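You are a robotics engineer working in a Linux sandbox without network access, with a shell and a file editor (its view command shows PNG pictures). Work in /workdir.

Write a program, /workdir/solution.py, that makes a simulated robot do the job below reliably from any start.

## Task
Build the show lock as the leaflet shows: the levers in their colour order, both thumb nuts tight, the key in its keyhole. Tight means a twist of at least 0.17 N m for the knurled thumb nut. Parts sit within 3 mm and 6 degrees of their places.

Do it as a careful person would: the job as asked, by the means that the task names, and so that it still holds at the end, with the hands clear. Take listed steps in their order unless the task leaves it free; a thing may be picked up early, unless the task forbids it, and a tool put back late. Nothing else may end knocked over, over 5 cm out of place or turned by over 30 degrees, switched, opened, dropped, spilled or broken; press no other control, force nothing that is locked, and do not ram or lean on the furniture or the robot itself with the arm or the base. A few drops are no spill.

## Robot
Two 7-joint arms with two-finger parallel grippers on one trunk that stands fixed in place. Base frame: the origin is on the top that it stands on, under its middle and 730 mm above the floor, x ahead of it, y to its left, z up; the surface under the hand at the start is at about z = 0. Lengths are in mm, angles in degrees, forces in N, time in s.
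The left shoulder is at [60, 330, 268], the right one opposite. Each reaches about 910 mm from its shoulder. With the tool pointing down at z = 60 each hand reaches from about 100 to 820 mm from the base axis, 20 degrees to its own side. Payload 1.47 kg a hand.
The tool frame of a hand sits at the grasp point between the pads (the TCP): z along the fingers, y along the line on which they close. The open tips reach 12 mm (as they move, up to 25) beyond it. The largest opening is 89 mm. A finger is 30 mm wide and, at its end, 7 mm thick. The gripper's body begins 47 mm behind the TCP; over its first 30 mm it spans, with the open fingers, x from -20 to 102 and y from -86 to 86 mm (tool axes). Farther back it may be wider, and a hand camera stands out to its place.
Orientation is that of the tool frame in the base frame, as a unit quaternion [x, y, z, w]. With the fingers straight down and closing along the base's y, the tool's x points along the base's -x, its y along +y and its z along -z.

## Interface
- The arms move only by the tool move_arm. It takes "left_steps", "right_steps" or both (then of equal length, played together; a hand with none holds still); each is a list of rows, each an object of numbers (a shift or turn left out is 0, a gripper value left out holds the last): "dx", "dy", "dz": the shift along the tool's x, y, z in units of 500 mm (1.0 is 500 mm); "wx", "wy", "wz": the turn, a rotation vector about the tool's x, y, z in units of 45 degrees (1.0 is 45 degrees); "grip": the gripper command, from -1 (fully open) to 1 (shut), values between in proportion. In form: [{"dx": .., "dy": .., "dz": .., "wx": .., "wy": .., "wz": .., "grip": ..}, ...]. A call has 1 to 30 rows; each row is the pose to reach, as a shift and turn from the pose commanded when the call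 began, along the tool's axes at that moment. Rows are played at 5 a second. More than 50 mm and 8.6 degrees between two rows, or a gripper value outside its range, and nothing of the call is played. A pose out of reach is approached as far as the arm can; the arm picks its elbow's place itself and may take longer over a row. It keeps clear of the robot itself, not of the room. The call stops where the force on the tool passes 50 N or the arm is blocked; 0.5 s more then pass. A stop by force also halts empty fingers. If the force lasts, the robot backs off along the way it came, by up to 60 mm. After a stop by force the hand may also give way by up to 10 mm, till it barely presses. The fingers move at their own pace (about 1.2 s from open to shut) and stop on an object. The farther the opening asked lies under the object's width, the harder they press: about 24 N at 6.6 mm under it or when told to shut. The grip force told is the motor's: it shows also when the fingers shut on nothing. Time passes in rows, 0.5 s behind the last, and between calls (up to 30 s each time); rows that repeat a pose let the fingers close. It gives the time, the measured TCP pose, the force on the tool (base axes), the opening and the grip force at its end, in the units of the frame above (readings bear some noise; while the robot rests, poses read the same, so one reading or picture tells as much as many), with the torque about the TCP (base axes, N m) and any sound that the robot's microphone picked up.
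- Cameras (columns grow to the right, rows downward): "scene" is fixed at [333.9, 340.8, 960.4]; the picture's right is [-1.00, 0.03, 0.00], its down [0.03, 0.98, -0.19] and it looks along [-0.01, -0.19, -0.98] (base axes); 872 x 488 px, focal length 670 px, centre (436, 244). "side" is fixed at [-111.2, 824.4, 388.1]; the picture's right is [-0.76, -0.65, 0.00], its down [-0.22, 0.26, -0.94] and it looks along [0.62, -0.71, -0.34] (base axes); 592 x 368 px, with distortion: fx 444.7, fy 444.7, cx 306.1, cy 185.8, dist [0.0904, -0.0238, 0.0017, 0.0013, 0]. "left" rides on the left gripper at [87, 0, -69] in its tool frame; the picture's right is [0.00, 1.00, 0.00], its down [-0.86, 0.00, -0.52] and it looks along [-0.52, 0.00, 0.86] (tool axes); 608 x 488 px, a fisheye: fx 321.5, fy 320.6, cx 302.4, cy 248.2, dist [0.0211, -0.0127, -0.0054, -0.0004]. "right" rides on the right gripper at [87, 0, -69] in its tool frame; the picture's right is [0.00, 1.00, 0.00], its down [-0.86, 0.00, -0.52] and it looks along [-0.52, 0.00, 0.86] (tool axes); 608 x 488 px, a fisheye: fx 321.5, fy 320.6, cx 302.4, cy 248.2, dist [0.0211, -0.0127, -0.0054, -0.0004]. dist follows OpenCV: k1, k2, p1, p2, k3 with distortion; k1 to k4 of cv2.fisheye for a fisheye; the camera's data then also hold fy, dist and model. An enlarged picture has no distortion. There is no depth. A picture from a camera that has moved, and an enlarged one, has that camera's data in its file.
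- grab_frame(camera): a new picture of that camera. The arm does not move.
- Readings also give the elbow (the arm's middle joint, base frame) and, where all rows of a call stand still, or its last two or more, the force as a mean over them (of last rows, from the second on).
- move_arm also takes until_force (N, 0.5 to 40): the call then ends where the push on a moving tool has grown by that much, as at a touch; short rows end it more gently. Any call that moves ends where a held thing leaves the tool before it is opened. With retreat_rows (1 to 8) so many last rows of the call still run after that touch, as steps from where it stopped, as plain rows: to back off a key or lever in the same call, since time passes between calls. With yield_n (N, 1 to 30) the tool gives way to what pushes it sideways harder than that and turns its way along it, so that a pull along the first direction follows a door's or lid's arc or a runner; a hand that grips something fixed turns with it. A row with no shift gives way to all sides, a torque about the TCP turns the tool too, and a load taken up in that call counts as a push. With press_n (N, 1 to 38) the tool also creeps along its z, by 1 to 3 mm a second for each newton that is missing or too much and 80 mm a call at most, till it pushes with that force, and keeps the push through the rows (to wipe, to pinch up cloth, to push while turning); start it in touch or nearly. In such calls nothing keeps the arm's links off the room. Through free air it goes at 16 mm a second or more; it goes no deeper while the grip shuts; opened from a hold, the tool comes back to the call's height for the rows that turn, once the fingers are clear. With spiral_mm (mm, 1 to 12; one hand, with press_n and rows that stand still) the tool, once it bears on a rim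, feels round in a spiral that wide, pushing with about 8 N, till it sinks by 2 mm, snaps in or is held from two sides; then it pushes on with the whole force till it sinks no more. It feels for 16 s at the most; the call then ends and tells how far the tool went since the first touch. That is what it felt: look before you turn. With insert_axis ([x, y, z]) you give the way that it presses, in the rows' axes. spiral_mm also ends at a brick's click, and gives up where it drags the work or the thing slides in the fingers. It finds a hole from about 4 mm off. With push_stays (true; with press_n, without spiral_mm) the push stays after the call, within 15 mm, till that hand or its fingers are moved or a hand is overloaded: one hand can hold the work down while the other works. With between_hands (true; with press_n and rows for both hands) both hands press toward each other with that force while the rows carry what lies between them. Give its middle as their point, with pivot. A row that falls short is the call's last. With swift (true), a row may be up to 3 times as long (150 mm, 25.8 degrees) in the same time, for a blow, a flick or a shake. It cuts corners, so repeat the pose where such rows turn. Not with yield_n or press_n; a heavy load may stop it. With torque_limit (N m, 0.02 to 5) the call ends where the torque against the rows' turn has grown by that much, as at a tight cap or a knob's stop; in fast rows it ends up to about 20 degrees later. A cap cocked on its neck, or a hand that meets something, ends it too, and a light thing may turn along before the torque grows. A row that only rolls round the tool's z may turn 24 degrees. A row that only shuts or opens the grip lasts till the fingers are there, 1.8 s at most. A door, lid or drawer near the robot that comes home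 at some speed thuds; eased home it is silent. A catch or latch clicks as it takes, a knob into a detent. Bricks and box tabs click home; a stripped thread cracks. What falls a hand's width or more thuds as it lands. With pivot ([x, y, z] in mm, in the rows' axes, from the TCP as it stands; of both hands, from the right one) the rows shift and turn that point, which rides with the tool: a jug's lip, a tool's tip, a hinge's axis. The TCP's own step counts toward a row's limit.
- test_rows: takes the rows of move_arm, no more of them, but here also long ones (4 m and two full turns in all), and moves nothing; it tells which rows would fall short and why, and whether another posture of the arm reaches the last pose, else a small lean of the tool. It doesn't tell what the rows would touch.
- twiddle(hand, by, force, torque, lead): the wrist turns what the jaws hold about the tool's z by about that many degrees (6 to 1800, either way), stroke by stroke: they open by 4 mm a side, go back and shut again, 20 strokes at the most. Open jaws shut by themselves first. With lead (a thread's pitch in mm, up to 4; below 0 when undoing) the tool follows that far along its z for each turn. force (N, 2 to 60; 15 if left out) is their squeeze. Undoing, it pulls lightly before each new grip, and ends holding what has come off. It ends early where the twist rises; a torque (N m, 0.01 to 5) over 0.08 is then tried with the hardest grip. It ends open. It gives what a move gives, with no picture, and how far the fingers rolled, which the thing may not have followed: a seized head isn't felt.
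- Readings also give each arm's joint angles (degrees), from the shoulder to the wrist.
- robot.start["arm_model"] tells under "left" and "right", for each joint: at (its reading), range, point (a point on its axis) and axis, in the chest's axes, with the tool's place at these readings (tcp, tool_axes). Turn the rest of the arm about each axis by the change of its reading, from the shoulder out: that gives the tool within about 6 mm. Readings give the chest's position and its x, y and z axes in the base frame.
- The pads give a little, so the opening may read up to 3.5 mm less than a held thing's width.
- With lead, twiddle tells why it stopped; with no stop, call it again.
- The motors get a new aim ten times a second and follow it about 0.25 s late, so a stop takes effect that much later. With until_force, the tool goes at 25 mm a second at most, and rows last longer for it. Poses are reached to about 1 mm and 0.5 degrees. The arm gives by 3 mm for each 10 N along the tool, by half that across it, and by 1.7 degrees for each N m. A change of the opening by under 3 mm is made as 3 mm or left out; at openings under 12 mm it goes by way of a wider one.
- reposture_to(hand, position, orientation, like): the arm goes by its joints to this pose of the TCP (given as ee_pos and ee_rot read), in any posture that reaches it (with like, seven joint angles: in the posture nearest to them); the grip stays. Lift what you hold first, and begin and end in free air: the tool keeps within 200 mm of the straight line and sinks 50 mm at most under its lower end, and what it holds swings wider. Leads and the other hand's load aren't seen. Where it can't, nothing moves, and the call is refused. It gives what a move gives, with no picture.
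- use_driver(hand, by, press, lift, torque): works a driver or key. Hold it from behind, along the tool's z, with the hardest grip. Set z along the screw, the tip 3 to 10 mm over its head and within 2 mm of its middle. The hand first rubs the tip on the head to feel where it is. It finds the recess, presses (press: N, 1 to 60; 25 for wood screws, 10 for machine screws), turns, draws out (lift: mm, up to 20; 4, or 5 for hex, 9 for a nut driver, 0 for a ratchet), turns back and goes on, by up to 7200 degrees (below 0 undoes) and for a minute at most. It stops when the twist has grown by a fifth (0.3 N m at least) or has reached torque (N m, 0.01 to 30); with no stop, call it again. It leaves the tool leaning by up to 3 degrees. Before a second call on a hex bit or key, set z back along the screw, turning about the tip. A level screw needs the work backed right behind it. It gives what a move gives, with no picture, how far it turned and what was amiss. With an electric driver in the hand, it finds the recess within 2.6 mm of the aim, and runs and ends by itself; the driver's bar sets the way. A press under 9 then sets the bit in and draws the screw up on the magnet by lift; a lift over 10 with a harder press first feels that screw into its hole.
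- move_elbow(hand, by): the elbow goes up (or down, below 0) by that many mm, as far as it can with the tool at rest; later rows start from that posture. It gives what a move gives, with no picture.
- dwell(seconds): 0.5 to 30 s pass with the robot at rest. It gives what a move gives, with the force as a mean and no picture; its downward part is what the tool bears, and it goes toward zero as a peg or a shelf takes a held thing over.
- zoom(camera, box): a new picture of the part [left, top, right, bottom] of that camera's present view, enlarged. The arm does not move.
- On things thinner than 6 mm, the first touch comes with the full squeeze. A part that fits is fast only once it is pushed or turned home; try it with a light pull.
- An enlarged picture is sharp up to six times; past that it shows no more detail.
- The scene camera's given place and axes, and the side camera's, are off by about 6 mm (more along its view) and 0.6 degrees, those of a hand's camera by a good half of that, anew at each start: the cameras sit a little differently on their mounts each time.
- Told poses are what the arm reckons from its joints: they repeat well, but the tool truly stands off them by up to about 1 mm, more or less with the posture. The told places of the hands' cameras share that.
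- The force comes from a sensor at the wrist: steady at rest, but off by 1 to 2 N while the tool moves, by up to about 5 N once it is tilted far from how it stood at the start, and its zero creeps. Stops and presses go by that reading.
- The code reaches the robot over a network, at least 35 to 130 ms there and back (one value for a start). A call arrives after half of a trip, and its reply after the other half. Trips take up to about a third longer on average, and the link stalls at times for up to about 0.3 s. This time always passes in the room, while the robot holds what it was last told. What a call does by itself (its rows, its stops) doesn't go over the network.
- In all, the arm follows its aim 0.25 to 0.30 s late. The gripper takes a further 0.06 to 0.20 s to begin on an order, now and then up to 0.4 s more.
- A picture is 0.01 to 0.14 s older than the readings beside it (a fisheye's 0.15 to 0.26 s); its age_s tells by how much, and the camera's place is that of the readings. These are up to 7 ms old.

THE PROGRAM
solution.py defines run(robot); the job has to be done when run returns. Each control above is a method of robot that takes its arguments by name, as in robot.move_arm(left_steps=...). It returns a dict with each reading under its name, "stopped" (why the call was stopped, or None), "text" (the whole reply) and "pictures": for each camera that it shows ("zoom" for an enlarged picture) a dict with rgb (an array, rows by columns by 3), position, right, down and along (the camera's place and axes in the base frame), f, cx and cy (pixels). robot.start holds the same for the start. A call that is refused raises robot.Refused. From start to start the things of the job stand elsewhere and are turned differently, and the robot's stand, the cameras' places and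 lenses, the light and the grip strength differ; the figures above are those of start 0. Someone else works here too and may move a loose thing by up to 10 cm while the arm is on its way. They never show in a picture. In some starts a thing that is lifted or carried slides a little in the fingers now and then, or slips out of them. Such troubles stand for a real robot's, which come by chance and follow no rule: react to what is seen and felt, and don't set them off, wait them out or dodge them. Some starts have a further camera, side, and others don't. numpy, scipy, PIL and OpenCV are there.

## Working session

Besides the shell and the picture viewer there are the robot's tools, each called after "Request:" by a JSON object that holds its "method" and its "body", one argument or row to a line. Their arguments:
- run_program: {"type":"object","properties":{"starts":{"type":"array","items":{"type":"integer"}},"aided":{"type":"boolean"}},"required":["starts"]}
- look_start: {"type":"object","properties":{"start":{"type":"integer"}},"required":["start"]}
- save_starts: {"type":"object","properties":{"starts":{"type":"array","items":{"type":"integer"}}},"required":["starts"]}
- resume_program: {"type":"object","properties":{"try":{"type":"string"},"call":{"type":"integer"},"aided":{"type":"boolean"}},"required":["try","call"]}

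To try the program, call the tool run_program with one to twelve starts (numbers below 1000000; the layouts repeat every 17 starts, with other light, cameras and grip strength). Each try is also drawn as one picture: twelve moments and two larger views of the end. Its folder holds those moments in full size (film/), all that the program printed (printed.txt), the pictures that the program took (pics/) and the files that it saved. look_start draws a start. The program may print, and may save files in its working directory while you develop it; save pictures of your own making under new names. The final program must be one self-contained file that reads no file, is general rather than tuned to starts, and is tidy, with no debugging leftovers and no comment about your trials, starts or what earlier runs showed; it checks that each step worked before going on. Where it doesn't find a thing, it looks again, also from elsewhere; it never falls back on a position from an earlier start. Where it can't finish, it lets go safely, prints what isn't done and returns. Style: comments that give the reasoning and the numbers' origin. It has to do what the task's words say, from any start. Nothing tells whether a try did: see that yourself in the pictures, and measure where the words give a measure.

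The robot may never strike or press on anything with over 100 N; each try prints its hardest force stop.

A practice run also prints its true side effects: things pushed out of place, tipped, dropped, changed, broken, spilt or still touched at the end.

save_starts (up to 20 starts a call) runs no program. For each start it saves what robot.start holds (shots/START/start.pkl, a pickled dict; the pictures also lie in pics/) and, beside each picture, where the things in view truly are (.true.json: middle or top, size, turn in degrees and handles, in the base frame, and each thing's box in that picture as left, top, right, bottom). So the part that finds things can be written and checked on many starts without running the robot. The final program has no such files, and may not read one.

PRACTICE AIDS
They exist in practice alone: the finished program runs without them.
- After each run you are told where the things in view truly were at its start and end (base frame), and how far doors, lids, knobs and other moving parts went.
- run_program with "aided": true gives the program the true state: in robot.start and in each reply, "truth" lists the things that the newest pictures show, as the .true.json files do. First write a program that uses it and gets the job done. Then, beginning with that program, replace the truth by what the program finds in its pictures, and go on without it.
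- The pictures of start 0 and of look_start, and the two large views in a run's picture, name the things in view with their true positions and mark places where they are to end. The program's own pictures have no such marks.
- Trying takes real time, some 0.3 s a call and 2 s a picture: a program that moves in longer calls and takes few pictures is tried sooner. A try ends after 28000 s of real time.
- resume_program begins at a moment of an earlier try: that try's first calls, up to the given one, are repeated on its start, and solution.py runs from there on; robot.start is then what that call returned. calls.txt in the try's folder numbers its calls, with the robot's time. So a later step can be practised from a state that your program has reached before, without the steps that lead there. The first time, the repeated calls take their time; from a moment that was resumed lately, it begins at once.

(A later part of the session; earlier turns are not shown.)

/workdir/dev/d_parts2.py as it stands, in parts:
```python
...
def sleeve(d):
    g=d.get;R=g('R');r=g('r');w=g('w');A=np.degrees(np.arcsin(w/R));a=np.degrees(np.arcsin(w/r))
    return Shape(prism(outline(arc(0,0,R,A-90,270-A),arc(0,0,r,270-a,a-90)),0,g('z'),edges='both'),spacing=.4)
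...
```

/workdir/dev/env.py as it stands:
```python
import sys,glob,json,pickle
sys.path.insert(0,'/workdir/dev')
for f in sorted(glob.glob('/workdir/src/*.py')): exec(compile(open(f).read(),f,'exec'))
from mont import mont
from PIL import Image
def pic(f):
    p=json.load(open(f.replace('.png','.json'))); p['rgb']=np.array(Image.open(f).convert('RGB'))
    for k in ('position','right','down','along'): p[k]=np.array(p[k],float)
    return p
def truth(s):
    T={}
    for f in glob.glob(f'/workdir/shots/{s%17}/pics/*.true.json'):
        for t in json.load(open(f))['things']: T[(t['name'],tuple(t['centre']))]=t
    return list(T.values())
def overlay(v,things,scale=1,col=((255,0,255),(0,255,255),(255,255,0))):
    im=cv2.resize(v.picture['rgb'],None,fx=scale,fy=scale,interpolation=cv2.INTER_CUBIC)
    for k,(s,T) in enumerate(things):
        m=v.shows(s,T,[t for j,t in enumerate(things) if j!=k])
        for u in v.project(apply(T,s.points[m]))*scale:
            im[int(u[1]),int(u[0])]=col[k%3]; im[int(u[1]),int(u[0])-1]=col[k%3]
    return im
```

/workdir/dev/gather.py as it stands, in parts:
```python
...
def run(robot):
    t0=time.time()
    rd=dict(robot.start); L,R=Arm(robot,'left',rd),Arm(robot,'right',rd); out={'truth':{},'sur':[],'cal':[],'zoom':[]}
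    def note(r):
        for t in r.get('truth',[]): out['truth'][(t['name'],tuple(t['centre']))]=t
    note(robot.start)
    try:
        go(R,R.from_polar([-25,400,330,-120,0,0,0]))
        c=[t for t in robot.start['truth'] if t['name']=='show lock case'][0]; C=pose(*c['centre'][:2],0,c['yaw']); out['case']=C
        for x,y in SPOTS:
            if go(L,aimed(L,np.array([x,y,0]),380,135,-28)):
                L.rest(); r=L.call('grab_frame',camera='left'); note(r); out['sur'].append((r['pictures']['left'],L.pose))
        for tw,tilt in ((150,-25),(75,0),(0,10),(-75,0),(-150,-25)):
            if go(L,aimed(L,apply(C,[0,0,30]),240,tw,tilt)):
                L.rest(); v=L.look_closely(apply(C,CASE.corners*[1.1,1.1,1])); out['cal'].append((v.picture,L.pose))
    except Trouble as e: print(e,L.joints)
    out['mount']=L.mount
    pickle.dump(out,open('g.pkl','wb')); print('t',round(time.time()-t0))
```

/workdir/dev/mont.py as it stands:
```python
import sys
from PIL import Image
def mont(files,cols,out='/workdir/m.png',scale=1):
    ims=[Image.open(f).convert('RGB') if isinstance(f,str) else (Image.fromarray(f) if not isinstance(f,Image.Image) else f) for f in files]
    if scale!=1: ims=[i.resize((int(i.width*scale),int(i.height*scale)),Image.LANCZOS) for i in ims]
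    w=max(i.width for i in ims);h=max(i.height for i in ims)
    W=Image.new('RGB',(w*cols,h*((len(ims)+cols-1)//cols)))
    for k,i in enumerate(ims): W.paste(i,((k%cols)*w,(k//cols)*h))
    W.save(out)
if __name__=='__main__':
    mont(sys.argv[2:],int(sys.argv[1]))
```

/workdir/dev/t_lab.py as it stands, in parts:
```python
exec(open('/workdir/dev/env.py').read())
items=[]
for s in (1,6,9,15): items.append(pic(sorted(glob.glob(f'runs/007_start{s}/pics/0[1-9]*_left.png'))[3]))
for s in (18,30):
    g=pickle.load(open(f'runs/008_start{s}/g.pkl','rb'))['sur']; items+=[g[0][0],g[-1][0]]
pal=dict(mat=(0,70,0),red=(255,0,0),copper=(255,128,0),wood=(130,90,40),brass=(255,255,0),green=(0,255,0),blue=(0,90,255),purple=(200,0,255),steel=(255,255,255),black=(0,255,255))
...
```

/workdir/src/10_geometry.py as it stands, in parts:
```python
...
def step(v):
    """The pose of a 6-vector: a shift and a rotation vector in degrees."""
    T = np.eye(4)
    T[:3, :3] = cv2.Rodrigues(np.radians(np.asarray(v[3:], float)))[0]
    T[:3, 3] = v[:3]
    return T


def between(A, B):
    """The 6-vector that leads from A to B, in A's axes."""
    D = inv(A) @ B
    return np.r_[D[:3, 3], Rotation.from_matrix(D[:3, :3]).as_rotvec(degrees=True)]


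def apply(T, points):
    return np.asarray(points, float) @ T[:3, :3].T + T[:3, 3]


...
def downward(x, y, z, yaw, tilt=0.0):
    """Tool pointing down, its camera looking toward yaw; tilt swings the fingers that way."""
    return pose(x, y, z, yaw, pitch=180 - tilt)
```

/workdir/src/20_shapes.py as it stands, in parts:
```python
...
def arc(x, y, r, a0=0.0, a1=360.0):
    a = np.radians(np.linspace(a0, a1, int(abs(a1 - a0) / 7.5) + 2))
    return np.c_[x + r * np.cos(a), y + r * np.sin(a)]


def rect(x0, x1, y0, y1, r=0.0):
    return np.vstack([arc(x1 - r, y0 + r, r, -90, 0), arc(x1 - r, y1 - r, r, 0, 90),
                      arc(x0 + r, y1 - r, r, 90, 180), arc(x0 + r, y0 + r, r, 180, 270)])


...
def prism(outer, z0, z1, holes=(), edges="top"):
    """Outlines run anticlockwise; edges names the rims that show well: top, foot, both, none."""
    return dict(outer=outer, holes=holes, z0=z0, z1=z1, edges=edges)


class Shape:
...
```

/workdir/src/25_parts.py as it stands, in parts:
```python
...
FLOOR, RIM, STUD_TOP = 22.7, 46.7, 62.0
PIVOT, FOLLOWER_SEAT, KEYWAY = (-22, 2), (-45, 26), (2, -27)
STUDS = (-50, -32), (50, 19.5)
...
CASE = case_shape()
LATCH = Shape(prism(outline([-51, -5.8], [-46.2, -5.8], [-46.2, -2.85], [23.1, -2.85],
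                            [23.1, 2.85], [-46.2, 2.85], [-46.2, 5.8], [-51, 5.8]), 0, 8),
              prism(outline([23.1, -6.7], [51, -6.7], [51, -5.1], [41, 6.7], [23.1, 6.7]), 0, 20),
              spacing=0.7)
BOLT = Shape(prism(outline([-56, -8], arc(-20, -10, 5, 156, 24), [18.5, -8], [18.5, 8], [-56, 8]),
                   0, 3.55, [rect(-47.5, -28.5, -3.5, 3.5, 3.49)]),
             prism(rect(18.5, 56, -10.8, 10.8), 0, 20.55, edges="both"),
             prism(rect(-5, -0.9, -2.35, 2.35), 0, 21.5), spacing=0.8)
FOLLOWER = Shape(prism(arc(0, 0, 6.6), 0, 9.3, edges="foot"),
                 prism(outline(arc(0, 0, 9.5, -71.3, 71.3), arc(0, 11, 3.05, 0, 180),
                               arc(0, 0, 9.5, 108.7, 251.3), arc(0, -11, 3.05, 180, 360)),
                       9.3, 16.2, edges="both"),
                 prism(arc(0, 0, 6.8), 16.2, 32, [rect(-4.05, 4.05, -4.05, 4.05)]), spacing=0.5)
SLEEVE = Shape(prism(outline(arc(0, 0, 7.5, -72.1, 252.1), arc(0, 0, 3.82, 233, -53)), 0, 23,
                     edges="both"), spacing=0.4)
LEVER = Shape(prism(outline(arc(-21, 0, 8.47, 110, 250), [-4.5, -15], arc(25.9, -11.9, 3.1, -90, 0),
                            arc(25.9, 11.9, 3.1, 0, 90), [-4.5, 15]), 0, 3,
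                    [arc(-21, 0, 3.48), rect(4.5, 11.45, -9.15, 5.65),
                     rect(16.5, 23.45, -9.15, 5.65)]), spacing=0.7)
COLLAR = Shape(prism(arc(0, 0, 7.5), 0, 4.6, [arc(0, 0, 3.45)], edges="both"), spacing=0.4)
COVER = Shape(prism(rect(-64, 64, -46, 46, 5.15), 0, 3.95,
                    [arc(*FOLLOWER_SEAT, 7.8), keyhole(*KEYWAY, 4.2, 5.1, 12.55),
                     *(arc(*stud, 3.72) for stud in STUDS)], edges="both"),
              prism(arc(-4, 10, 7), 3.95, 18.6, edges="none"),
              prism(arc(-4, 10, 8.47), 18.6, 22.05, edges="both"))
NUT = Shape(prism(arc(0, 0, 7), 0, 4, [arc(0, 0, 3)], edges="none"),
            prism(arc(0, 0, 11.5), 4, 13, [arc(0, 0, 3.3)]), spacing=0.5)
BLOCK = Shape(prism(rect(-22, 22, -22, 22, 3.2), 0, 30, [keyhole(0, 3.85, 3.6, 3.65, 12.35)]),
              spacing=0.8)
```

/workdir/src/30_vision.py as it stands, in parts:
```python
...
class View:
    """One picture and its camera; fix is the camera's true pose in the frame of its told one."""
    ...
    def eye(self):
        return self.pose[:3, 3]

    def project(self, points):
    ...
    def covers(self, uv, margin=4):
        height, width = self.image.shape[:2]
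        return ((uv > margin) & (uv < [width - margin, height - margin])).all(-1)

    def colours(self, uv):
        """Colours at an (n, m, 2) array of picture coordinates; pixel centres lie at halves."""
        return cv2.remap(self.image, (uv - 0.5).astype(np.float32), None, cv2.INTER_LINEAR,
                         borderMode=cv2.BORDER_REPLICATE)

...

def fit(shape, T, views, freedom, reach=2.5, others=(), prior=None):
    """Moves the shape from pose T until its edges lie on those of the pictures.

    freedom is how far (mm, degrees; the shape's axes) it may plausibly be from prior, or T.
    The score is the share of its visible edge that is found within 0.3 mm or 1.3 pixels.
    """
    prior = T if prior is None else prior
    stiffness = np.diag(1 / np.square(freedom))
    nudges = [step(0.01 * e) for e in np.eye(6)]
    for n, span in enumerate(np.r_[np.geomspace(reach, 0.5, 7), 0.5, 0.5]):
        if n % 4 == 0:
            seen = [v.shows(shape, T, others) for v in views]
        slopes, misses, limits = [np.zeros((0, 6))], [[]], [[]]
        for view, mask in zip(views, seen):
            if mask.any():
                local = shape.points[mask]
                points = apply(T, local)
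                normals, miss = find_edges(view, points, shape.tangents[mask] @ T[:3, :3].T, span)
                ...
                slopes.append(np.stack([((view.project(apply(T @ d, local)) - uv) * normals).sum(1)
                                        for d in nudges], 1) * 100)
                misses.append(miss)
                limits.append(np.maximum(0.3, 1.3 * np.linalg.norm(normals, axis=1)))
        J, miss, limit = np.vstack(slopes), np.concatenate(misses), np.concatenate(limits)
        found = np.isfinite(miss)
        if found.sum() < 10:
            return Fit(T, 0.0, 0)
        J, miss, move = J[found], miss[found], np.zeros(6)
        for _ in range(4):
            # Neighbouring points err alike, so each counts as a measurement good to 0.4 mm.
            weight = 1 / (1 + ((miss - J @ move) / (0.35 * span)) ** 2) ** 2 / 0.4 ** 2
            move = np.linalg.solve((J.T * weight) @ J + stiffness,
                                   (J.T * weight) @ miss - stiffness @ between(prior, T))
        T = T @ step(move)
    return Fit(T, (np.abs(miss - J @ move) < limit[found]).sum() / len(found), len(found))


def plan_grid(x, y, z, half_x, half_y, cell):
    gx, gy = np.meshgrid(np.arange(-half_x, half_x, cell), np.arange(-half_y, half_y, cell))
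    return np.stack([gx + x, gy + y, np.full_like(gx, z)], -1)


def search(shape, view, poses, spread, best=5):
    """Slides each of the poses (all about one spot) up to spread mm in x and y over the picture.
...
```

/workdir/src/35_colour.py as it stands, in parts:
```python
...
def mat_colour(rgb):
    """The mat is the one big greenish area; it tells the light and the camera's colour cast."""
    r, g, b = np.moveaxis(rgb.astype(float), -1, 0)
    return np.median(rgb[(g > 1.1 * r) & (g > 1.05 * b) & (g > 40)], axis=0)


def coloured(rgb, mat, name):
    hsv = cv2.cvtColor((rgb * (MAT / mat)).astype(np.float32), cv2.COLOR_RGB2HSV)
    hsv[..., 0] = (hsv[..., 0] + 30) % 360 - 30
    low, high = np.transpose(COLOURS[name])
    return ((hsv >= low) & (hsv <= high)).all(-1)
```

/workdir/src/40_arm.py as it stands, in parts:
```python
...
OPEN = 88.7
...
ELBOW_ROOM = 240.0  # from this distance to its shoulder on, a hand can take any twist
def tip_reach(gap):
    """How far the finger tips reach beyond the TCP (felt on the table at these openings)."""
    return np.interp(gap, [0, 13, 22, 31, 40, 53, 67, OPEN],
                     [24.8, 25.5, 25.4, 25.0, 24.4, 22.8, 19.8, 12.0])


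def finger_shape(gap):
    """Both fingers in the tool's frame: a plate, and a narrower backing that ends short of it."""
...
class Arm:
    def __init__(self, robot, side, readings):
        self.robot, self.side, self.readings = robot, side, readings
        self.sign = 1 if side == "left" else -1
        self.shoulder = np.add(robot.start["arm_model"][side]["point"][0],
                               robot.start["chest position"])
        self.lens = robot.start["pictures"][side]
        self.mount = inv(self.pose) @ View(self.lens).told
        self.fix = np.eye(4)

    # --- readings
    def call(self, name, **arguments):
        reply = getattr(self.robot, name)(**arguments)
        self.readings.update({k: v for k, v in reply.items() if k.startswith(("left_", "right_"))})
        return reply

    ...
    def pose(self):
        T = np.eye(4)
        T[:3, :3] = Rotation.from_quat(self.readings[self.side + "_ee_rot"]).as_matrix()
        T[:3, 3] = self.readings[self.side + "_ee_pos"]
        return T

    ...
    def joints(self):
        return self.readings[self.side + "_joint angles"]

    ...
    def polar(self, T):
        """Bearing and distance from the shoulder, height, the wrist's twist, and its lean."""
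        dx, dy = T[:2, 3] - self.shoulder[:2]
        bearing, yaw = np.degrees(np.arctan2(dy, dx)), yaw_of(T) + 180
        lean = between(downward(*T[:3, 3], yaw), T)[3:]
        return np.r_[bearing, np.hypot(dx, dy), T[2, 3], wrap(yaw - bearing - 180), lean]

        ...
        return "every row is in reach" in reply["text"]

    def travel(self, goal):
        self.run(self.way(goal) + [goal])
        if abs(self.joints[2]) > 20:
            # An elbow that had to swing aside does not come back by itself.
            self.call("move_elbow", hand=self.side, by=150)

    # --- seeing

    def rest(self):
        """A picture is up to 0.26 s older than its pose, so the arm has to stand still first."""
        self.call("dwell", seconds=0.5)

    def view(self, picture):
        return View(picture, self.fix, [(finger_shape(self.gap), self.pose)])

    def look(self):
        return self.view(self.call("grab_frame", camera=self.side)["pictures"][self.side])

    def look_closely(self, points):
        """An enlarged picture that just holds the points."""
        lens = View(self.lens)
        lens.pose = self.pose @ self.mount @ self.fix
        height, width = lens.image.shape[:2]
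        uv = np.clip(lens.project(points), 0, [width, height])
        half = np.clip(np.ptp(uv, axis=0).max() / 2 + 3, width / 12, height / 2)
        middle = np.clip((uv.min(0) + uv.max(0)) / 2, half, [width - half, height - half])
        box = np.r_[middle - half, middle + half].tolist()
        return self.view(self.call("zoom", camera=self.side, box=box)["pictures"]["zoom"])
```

View /workdir/m.png

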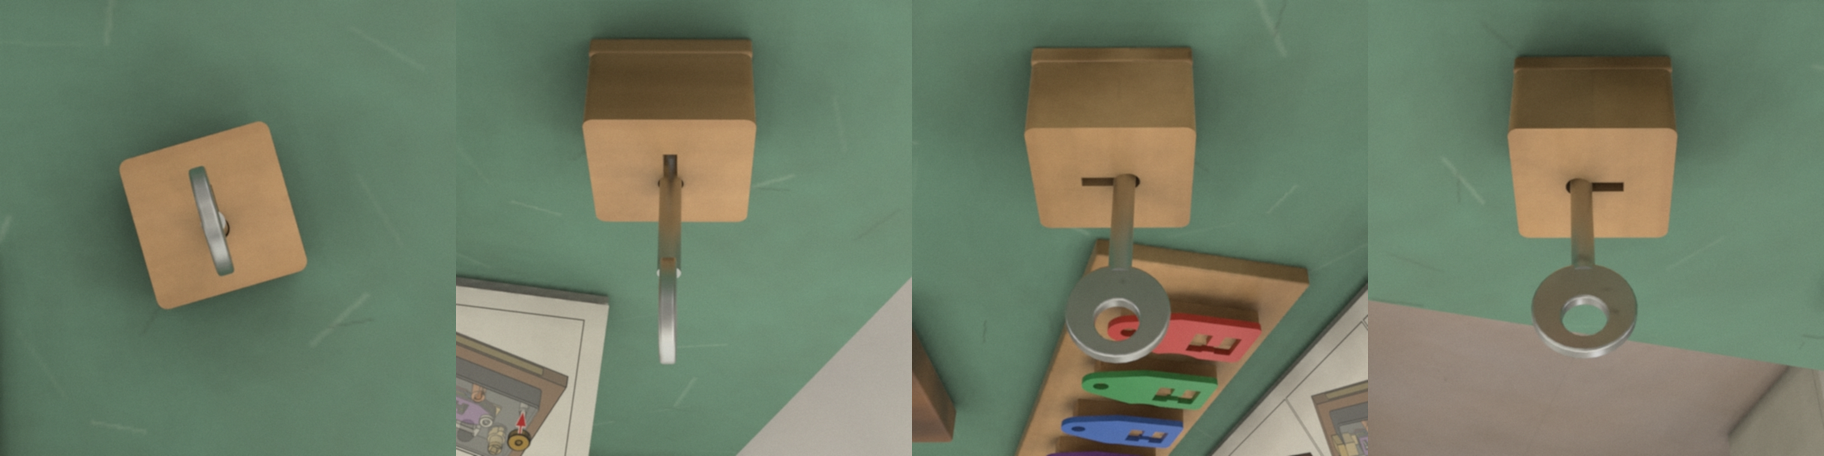

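```bash
cd /workdir && python3 - <<'E'
s=open('src/30_vision.py').read()
s=s.replace('''def fit(shape, T, views, freedom, reach=2.5, others=(), prior=None):
    """Moves the shape from pose T until its edges lie on those of the pictures.

    freedom is how far (mm, degrees; the shape's axes) it may plausibly be from prior, or T.
    The score is the share of its visible edge that is found within 0.3 mm or 1.3 pixels.
    """
    prior = T if prior is None else prior
    stiffness = np.diag(1 / np.square(freedom))
    nudges = [step(0.01 * e) for e in np.eye(6)]
''','''def fit(shape, T, views, freedom, reach=2.5, others=(), prior=None, axes=np.eye(4)):
    """Moves the shape from pose T until its edges lie on those of the pictures.

    freedom is how far (mm, degrees) it may plausibly be from prior, or T, along and about
    axes, which ride on the shape. The score is the share of its visible edge that is found
    within 0.3 mm or 1.3 pixels.
    """
    prior = T if prior is None else prior
    stiffness = np.diag(1 / np.square(freedom))
    nudges = [axes @ step(0.01 * e) @ inv(axes) for e in np.eye(6)]
''')
s=s.replace('''stiffness @ between(prior, T))
        T = T @ step(move)''','''stiffness @ strayed)
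        T = T @ axes @ step(move) @ inv(axes)''')
s=s.replace('''        J, miss, move = J[found], miss[found], np.zeros(6)
''','''        J, miss, move = J[found], miss[found], np.zeros(6)
        strayed = between(prior @ axes, T @ axes)
''')
s=s.replace('''            move = np.linalg.solve((J.T * weight) @ J + stiffness,
                                   (J.T * weight) @ miss - stiffness @ strayed)''','''            move = np.linalg.solve((J.T * weight) @ J + stiffness,
                                   (J.T * weight) @ miss - stiffness @ strayed)''')
s=s.replace('''def plan_grid(''','''def best_fit(shape, starts, *arguments, **options):
    return max((fit(shape, T, *arguments, **options) for T in starts), key=lambda f: f.score)


def plan_grid(''')
open('src/30_vision.py','w').write(s)

s=open('src/25_parts.py').read()
s=s.rstrip('\n')+'''
KEY = Shape(prism(arc(0, 0, 3), 0, 54, edges="foot"), prism(rect(-1.5, 1.5, -11, -2), 1, 19),
            prism(rect(-2, 2, -12.75, 12.75), 52, 77.3, edges="none"), spacing=0.3)
KEY_IN_BLOCK = pose(0, 4.1, 6, roll=2)


'''
open('src/25_parts.py','w').write(s)

s=open('src/40_arm.py').read()
s=s.replace('''        if abs(self.joints[2]) > 20:
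            # An elbow that had to swing aside does not come back by itself.
            self.call("move_elbow", hand=self.side, by=150)
''','')
s=s.replace('''    # --- seeing
''','''    def strain(self, T):
        """A rough measure of how awkward a pose is; infinite if it is not worth testing."""
        wrist = np.linalg.norm(apply(T, [0, 0, -300])[:2] - self.shoulder[:2])
        if not 150 < wrist < 735:
            return np.inf
        twist = abs(self.polar(T)[3])
        return (max(0, ELBOW_ROOM - wrist) / 10 + max(0, wrist - 650) / 12
                + max(0, twist - 140) / 10 + twist / 300)

    # --- seeing

    def aiming_at(self, point, distance, twist, tilt):
        """The tool pose at which the camera looks straight at the point."""
        T = downward(0, 0, 0, self.polar(pose(*point))[0] + 180 + twist, tilt)
        camera = T @ self.mount
        return pose(*(point - apply(camera, [0, 0, distance]))) @ T
''')
s=s.replace('''        return self.view(self.call("grab_frame", camera=self.side)["pictures"][self.side])

    def look_closely(self, points):
        """An enlarged picture that just holds the points."""
''','''        return self.view(self.call("grab_frame", camera=self.side)["pictures"][self.side])

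    def look_closely(self, points, margin):
        """An enlarged picture that just holds the points, with a margin (mm) round them."""
''')
s=s.replace('''        uv = np.clip(lens.project(points), 0, [width, height])
        half = np.clip(np.ptp(uv, axis=0).max() / 2 + 3, width / 12, height / 2)
''','''        uv = np.clip(lens.project(points), 0, [width, height])
        margin *= self.lens["f"] / np.linalg.norm(points.mean(0) - lens.eye)
        half = np.clip(np.ptp(uv, axis=0).max() / 2 + margin, width / 12, height / 2)
''')
s=s.replace('''        self.fix = np.eye(4)
''','''        self.fix, self.calibrated = np.eye(4), False
''')
open('src/40_arm.py','w').write(s)
E
cat > src/45_job.py <<'E'
# ---------------------------------------------------------------------------------------
# The job: which parts, in what order, where they go and how they are held
# ---------------------------------------------------------------------------------------

# pose is the tool's in the part's frame; a grip that is not direct only serves to bring the
# part to a better place on the table.
Grip = namedtuple("Grip", "pose width direct")
ALL_ROUND = range(0, 360, 20)


def grips(x, y, tip, width, yaws, direct=True, tilts=()):
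    """Grips with the finger tips at (x, y, tip): upright, and tilted for tight corners."""
    reach = tip_reach(width)
    found = [Grip(downward(x, y, tip + reach, yaw), width, direct) for yaw in yaws]
    for tilt in tilts:
        # The pads' lower corner goes as low as the tips would, and they hold 7.5 mm above it.
        inset = 7.5 / (np.sin(np.radians(abs(tilt))) + np.cos(np.radians(tilt)))
        shift = pose(x=np.sign(tilt) * (inset - 15), z=inset - reach)
        found += [Grip(downward(x, y, tip + 7.5, yaw, tilt) @ shift, width, False) for yaw in yaws]
    return found


@dataclass(eq=False)
class Part:
    name: str
    shape: Shape
    colour: str
    patch: tuple           # least and greatest area of that colour, seen from above
    period: int = 360      # it is the same after this turn; 0 if it is round
    rests: tuple = (0,)    # heights at which it may lie
    seat: np.ndarray = None  # its place in the case
    entry: float = 0.0     # height of its underside just above what it has to go into or over
    grips: list = field(default_factory=list)
    pose: np.ndarray = None  # on the table, or in the case once it is seated
    seated: bool = False

    @property
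    def turns(self):
        return range(0, 360, self.period) if self.period else ALL_ROUND


def parts_in_order():
    tilts = (20, 30, 40, -30, -45)
    parts = [
        # No finger fits between latch and wall, so it is held where its head sticks out.
        Part("latch bar", LATCH, "steel", (300, 1800), seat=pose(25, 33, FLOOR), entry=RIM + 3,
             grips=grips(43, 0, 3, 13.4, [0]) + grips(33, 0, 2, 13.4, [0, 180], False, tilts)
             + grips(37, -3, 10, 27.9, [90, 270], False, tilts)),
        # The pivot stands at the very end of the bolt's slot; 0.3 mm inward gives it room.
        Part("bolt", BOLT, "brass", (1300, 4000), seat=pose(21.7, 2, FLOOR), entry=RIM + 3,
             grips=grips(37.25, 0, 7, 37.5, [90, 270], True, tilts)
             + grips(35, 0, 2, 21.6, [0, 180], False, tilts)),
        # Holding the sleeve 3 mm off centre keeps the fingers from the wall.
        Part("sleeve", SLEEVE, "copper", (50, 600), seat=pose(*KEYWAY, FLOOR), entry=FLOOR + 7,
             grips=grips(0, 3, 13, 15, [90, 270], True, tilts)),
        Part("follower", FOLLOWER, "brass", (130, 900), 180, seat=pose(*FOLLOWER_SEAT, FLOOR),
             entry=FLOOR + 7, grips=grips(0, 0, 25.3, 13.6, ALL_ROUND)
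             + grips(0, 0, 18, 13.6, ALL_ROUND, False, tilts))]
    # Levers are held at the window end, where the fingers miss the sleeve.
    for layer, name in enumerate(("red", "blue", "gold", "green", "purple")):
        parts.append(Part(name + " lever", LEVER, name.replace("gold", "brass"), (700, 2200),
                          rests=(18, 0), seat=pose(-1, 2, FLOOR + 3.55 + 3 * layer), entry=RIM + 3,
                          grips=grips(27, 0, -1.5, 30, [0, 180])))
    parts += [
        Part("collar", COLLAR, "steel", (40, 330), 0, (18, 0), pose(*PIVOT, FLOOR + 18.55), RIM + 3,
             grips(0, 0, 0.8, 15, ALL_ROUND)),
        Part("cover", COVER, "black", (130, 750), rests=(18, 9, 0), seat=pose(0, 0, RIM + 0.1),
             entry=STUD_TOP + 3, grips=grips(-4, 10, 8, 17, [0, 180]))]
    parts += [Part("nut", NUT, "brass", (250, 750), 0, seat=pose(*stud, RIM + 4.05),
                   entry=STUD_TOP + 3, grips=grips(0, 0, 2, 23, ALL_ROUND, True, tilts))
              for stud in STUDS]
    return parts + [Part("key", KEY, "wood", (1200, 3800), seat=pose(*KEYWAY, FLOOR),
                         entry=RIM + 8, grips=grips(0, 0, 57, 4, [90, 270]))]


E
cat > src/50_table.py <<'E'
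# ---------------------------------------------------------------------------------------
# The table from above: where the hand has room
# ---------------------------------------------------------------------------------------

class TableMap:
    CELL = 2.0

    def __init__(self, feet):
        self.grid = plan_grid(330, 150, 0, 430, 610, self.CELL)
        self.free = np.zeros(self.grid.shape[:2], bool)
        self.white = self.free.copy()
        self.feet = feet

    def add(self, view):
        """Wherever one picture shows the mat, nothing stands."""
        uv = view.project(self.grid)
        rays = self.grid - view.eye
        good = view.covers(uv) & (np.hypot(rays[..., 0], rays[..., 1]) < -1.3 * rays[..., 2])
        rgb, mat = view.colours(uv), mat_colour(view.image)
        self.free |= opened(coloured(rgb, mat, "mat") & good, 4)
        self.white |= opened(coloured(rgb, mat, "steel") & good, 4)

    def cells(self, points):
        return np.round((points[..., :2] - self.grid[0, 0, :2]) / self.CELL).astype(np.int32)

    def explain(self, shape, T):
        """What the pictures showed here is a known thing, which is drawn wherever it now is."""
        mask = np.zeros(self.free.shape, np.uint8)
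        cv2.fillConvexPoly(mask, cv2.convexHull(self.cells(apply(T, shape.corners))), 1)
        mask = cv2.dilate(mask, disc(9)) > 0
        self.white &= ~mask
        if T[2, 3] < 5:
            self.free |= mask

    def room(self, things, clutter):
        """Returns a function: by how many mm (up to 16) do these points miss everything?

        clutter is the height assumed for whatever is neither mat nor known. White paper beyond
        the parts is a leaflet, which rises 1.6 mm for each mm, up to 270 mm.
        """
        x = self.grid[..., 0]
        paper = np.cumsum(self.white & ~self.free & (x > 450), axis=1) > 0
        slope = np.minimum(1.6 * self.CELL * np.cumsum(paper, axis=1), 270)
        heights = (np.maximum(slope, clutter) * ~self.free).astype(np.float32)
        for centre, radius in self.feet:
            heights[np.linalg.norm(self.grid[..., :2] - centre, axis=2) < radius] = 999
        for shape, T in things:
            for p in shape.prisms:
                top = apply(T, np.c_[p["outer"], np.full(len(p["outer"]), p["z1"])])
                layer = cv2.fillPoly(np.zeros_like(heights), [self.cells(top)], top[:, 2].max())
                heights = np.maximum(heights, layer)
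        margins = np.array([0, 2, 4, 6, 10, 16])
        layers = np.array([cv2.dilate(heights, disc(m + 1)) for m in margins])

        def room(points):
            j, i = np.clip(self.cells(points), 0, np.array(heights.shape[::-1]) - 1).T
            clear = (np.maximum(points[:, 2], 0.1) > layers[:, i, j]).all(1)
            return margins[clear].max(initial=-1)
        return room


def disc(size):
    return cv2.getStructuringElement(cv2.MORPH_ELLIPSE, (int(size), int(size)))


def opened(mask, size):
    return cv2.morphologyEx(mask.astype(np.uint8), cv2.MORPH_OPEN, np.ones((size, size))) > 0


def patches(view, part):
    """Places where the picture shows about as much of the part's colour as the part has."""
    cell, half = 1.2, 0.8 * view.eye[2]
    height = part.rests[0] + (30 if part.shape in (CASE, KEY) else 0.6 * part.shape.high[2])
    grid = plan_grid(*view.eye[:2], height, half, half, cell)
    uv = view.project(grid)
    seen = view.covers(uv) & (np.linalg.norm(grid[..., :2] - view.eye[:2], axis=2) < half)
    seen &= ~finger_shadow(view, uv)
    rgb, mat = view.colours(uv), mat_colour(view.image)
    ground = coloured(rgb, mat, "mat")
    wood = coloured(rgb, mat, "wood")
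    mask = opened(coloured(rgb, mat, part.colour) & ~ground & seen, 2)
    _, labels, stats, centres = cv2.connectedComponentsWithStats(mask.astype(np.uint8))
    cut = set(labels[cv2.dilate((~seen).astype(np.uint8), disc(5)) > 0])
    found = []
    for label, area in enumerate(stats[:, cv2.CC_STAT_AREA] * cell ** 2):
        if label and label not in cut and part.patch[0] < area < part.patch[1]:
            spot = grid[0, 0] + np.r_[centres[label] * cell, 0]
            near = (np.linalg.norm(grid - spot, axis=2) < part.shape.radius + 25) & seen
            # Things lie on the mat or on wooden rests; the leaflet's pictures do not.
            if (ground | wood * (len(part.rests) > 1))[near].mean() > 0.3:
                found.append(spot)
    return sorted(found, key=lambda spot: np.linalg.norm(spot - view.eye))


def finger_shadow(view, uv):
    mask = np.zeros(view.image.shape[:2], np.uint8)
    for shape, T in view.blockers:
        for side in (shape.corners[:, 1] > 0, shape.corners[:, 1] < 0):
            corners = view.project(apply(T, shape.corners[side])).astype(np.int32)
            cv2.fillConvexPoly(mask, cv2.convexHull(corners), 1)
    return cv2.remap(cv2.dilate(mask, disc(9)), uv.astype(np.float32), None, cv2.INTER_NEAREST) > 0


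def recognise(part, view, spot):
    """Tries the part at every turn and resting height about the spot where its colour is."""
    shape = BLOCK if part.shape is KEY else part.shape
    mark = {CASE: (0, 0, 30), BLOCK: (0, 0, 30), COVER: (-4, 10, 16), LATCH: (10, 0, 12),
            BOLT: (6, 0, 12)}.get(shape, (0, 0, 0.6 * shape.high[2]))
    leans = [(0, 0)]
    yaws = np.arange(0, part.period, np.clip(150 / shape.radius, 2.5, 10)) if part.period else [0]
    fits = []
    for rest in part.rests:
        if shape is COVER:
            # It may have slid half off its rest.
            leans = [(12, 0), (-12, 0), (0, 14), (0, -14)] if rest == 9 else [(0, 0)]
        ray = spot - view.eye
        at = pose(*(view.eye + ray * (rest + mark[2] - view.eye[2]) / ray[2]))
        poses = [at @ pose(0, 0, 0, yaw, *lean) @ inv(pose(*mark)) for yaw in yaws for lean in leans]
        starts = search(shape, view, poses, 6 + 0.15 * shape.radius, 4)
        fits.append(best_fit(shape, starts, [view], lying_freedom(shape)))
    return max(fits, key=lambda f: f.score)


def lying_freedom(shape):
    if shape is COVER:
        return 9, 9, 9, 9, 9, 9
    return 9, 9, (5 if shape is CASE else 0.5), 0.3, 0.3, 9


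E
cat > dev/t_patch.py <<'E'
exec(open('/workdir/dev/env.py').read())
import time
names={'latch bar':'latch bar','bolt':'lock bolt','sleeve':'keyway sleeve','follower':'handle follower','collar':'pivot collar','cover':'clear lock cover','nut':'knurled thumb nut','key':'key block','case':'show lock case'}
parts=[Part('case',CASE,'black',(7000,19000))]+parts_in_order(); del parts[-2]
G0=pickle.load(open('runs/008_start18/g.pkl','rb')); mount=G0['mount']
sets={}
for s in (1,6,9,15): sets[s]=[pic(f) for f in sorted(glob.glob(f'runs/007_start{s}/pics/0[1-9]*_left.png'))]
for s in (18,30): sets[s]=[p for p,_ in pickle.load(open(f'runs/008_start{s}/g.pkl','rb'))['sur']]
for s,ps in sets.items():
    tr=truth(s); out=[]
    vs=[]
    for p in ps:
        v=View(p); v.blockers=[(finger_shape(OPEN),v.told@inv(mount))]; vs.append(v)
    for part in parts:
        n=names.get(part.name,part.name.replace(' lever',' lock lever')); C=[np.array(t['centre']) for t in tr if t['name']==n]
        hit=0;false=0
        for v in vs:
            for spot in patches(v,part):
                if any(np.linalg.norm(spot[:2]-c[:2])<28 for c in C): hit+=1
                else: false+=1
        out.append(f'{part.name[:5]} {hit}/{false}')
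    print(s,' | '.join(out))
E
time python3 dev/t_patch.py
```

```text
1 case 2/0 | latch 2/0 | bolt 2/3 | sleev 1/3 | follo 1/3 | red l 3/1 | blue  3/0 | gold  3/2 | green 2/0 | purpl 3/0 | colla 1/4 | cover 2/4 | nut 3/1 | key 2/2
6 case 2/0 | latch 2/0 | bolt 2/1 | sleev 2/1 | follo 1/8 | red l 3/0 | blue  3/0 | gold  2/2 | green 3/0 | purpl 3/0 | colla 1/6 | cover 1/1 | nut 7/1 | key 3/1
9 case 1/0 | latch 2/1 | bolt 1/0 | sleev 0/1 | follo 1/7 | red l 4/0 | blue  1/0 | gold  0/1 | green 3/0 | purpl 0/0 | colla 1/16 | cover 1/6 | nut 6/1 | key 0/4
15 case 1/0 | latch 4/3 | bolt 1/0 | sleev 0/1 | follo 0/3 | red l 3/0 | blue  3/0 | gold  0/1 | green 4/0 | purpl 1/0 | colla 1/11 | cover 1/1 | nut 3/0 | key 3/0
18 case 1/0 | latch 3/3 | bolt 2/1 | sleev 2/2 | follo 2/3 | red l 4/1 | blue  4/0 | gold  1/3 | green 3/0 | purpl 2/0 | colla 3/6 | cover 3/6 | nut 2/2 | key 2/3
30 case 1/0 | latch 2/3 | bolt 3/2 | sleev 1/1 | follo 1/8 | red l 2/1 | blue  1/0 | gold  2/4 | green 1/0 | purpl 2/0 | colla 2/14 | cover 1/4 | nut 8/1 | key 0/5
real	0m22.348s
user	0m21.342s
sys	0m2.102s
```

```bash
cd /workdir && cat > dev/t_p2.py <<'E'
exec(open('/workdir/dev/env.py').read())
G0=pickle.load(open('runs/008_start18/g.pkl','rb')); mount=G0['mount']
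sets={9:[pic(f) for f in sorted(glob.glob(f'runs/007_start9/pics/0[1-9]*_left.png'))][:4:3],30:[p for p,_ in pickle.load(open(f'runs/008_start30/g.pkl','rb'))['sur']]}
ims=[]
for s,ps in sets.items():
    for p in ps:
        v=View(p); v.blockers=[(finger_shape(OPEN),v.told@inv(mount))]
        half=.8*v.eye[2]; grid=plan_grid(*v.eye[:2],30,half,half,1.2); uv=v.project(grid); rgb=v.colours(uv); mat=mat_colour(v.image)
        o=rgb.copy(); o[opened(coloured(rgb,mat,'wood'),2)]=(255,0,255); o[finger_shadow(v,uv)]*=.3; o[~v.covers(uv)]=0
        o[np.linalg.norm(grid[..., :2] - v.eye[:2], axis=2) > half]*=.5
        ims.append(o.astype(np.uint8)[::-1])
mont(ims,4,scale=.8)
E
python3 dev/t_p2.py
```

```text
(no output)
```

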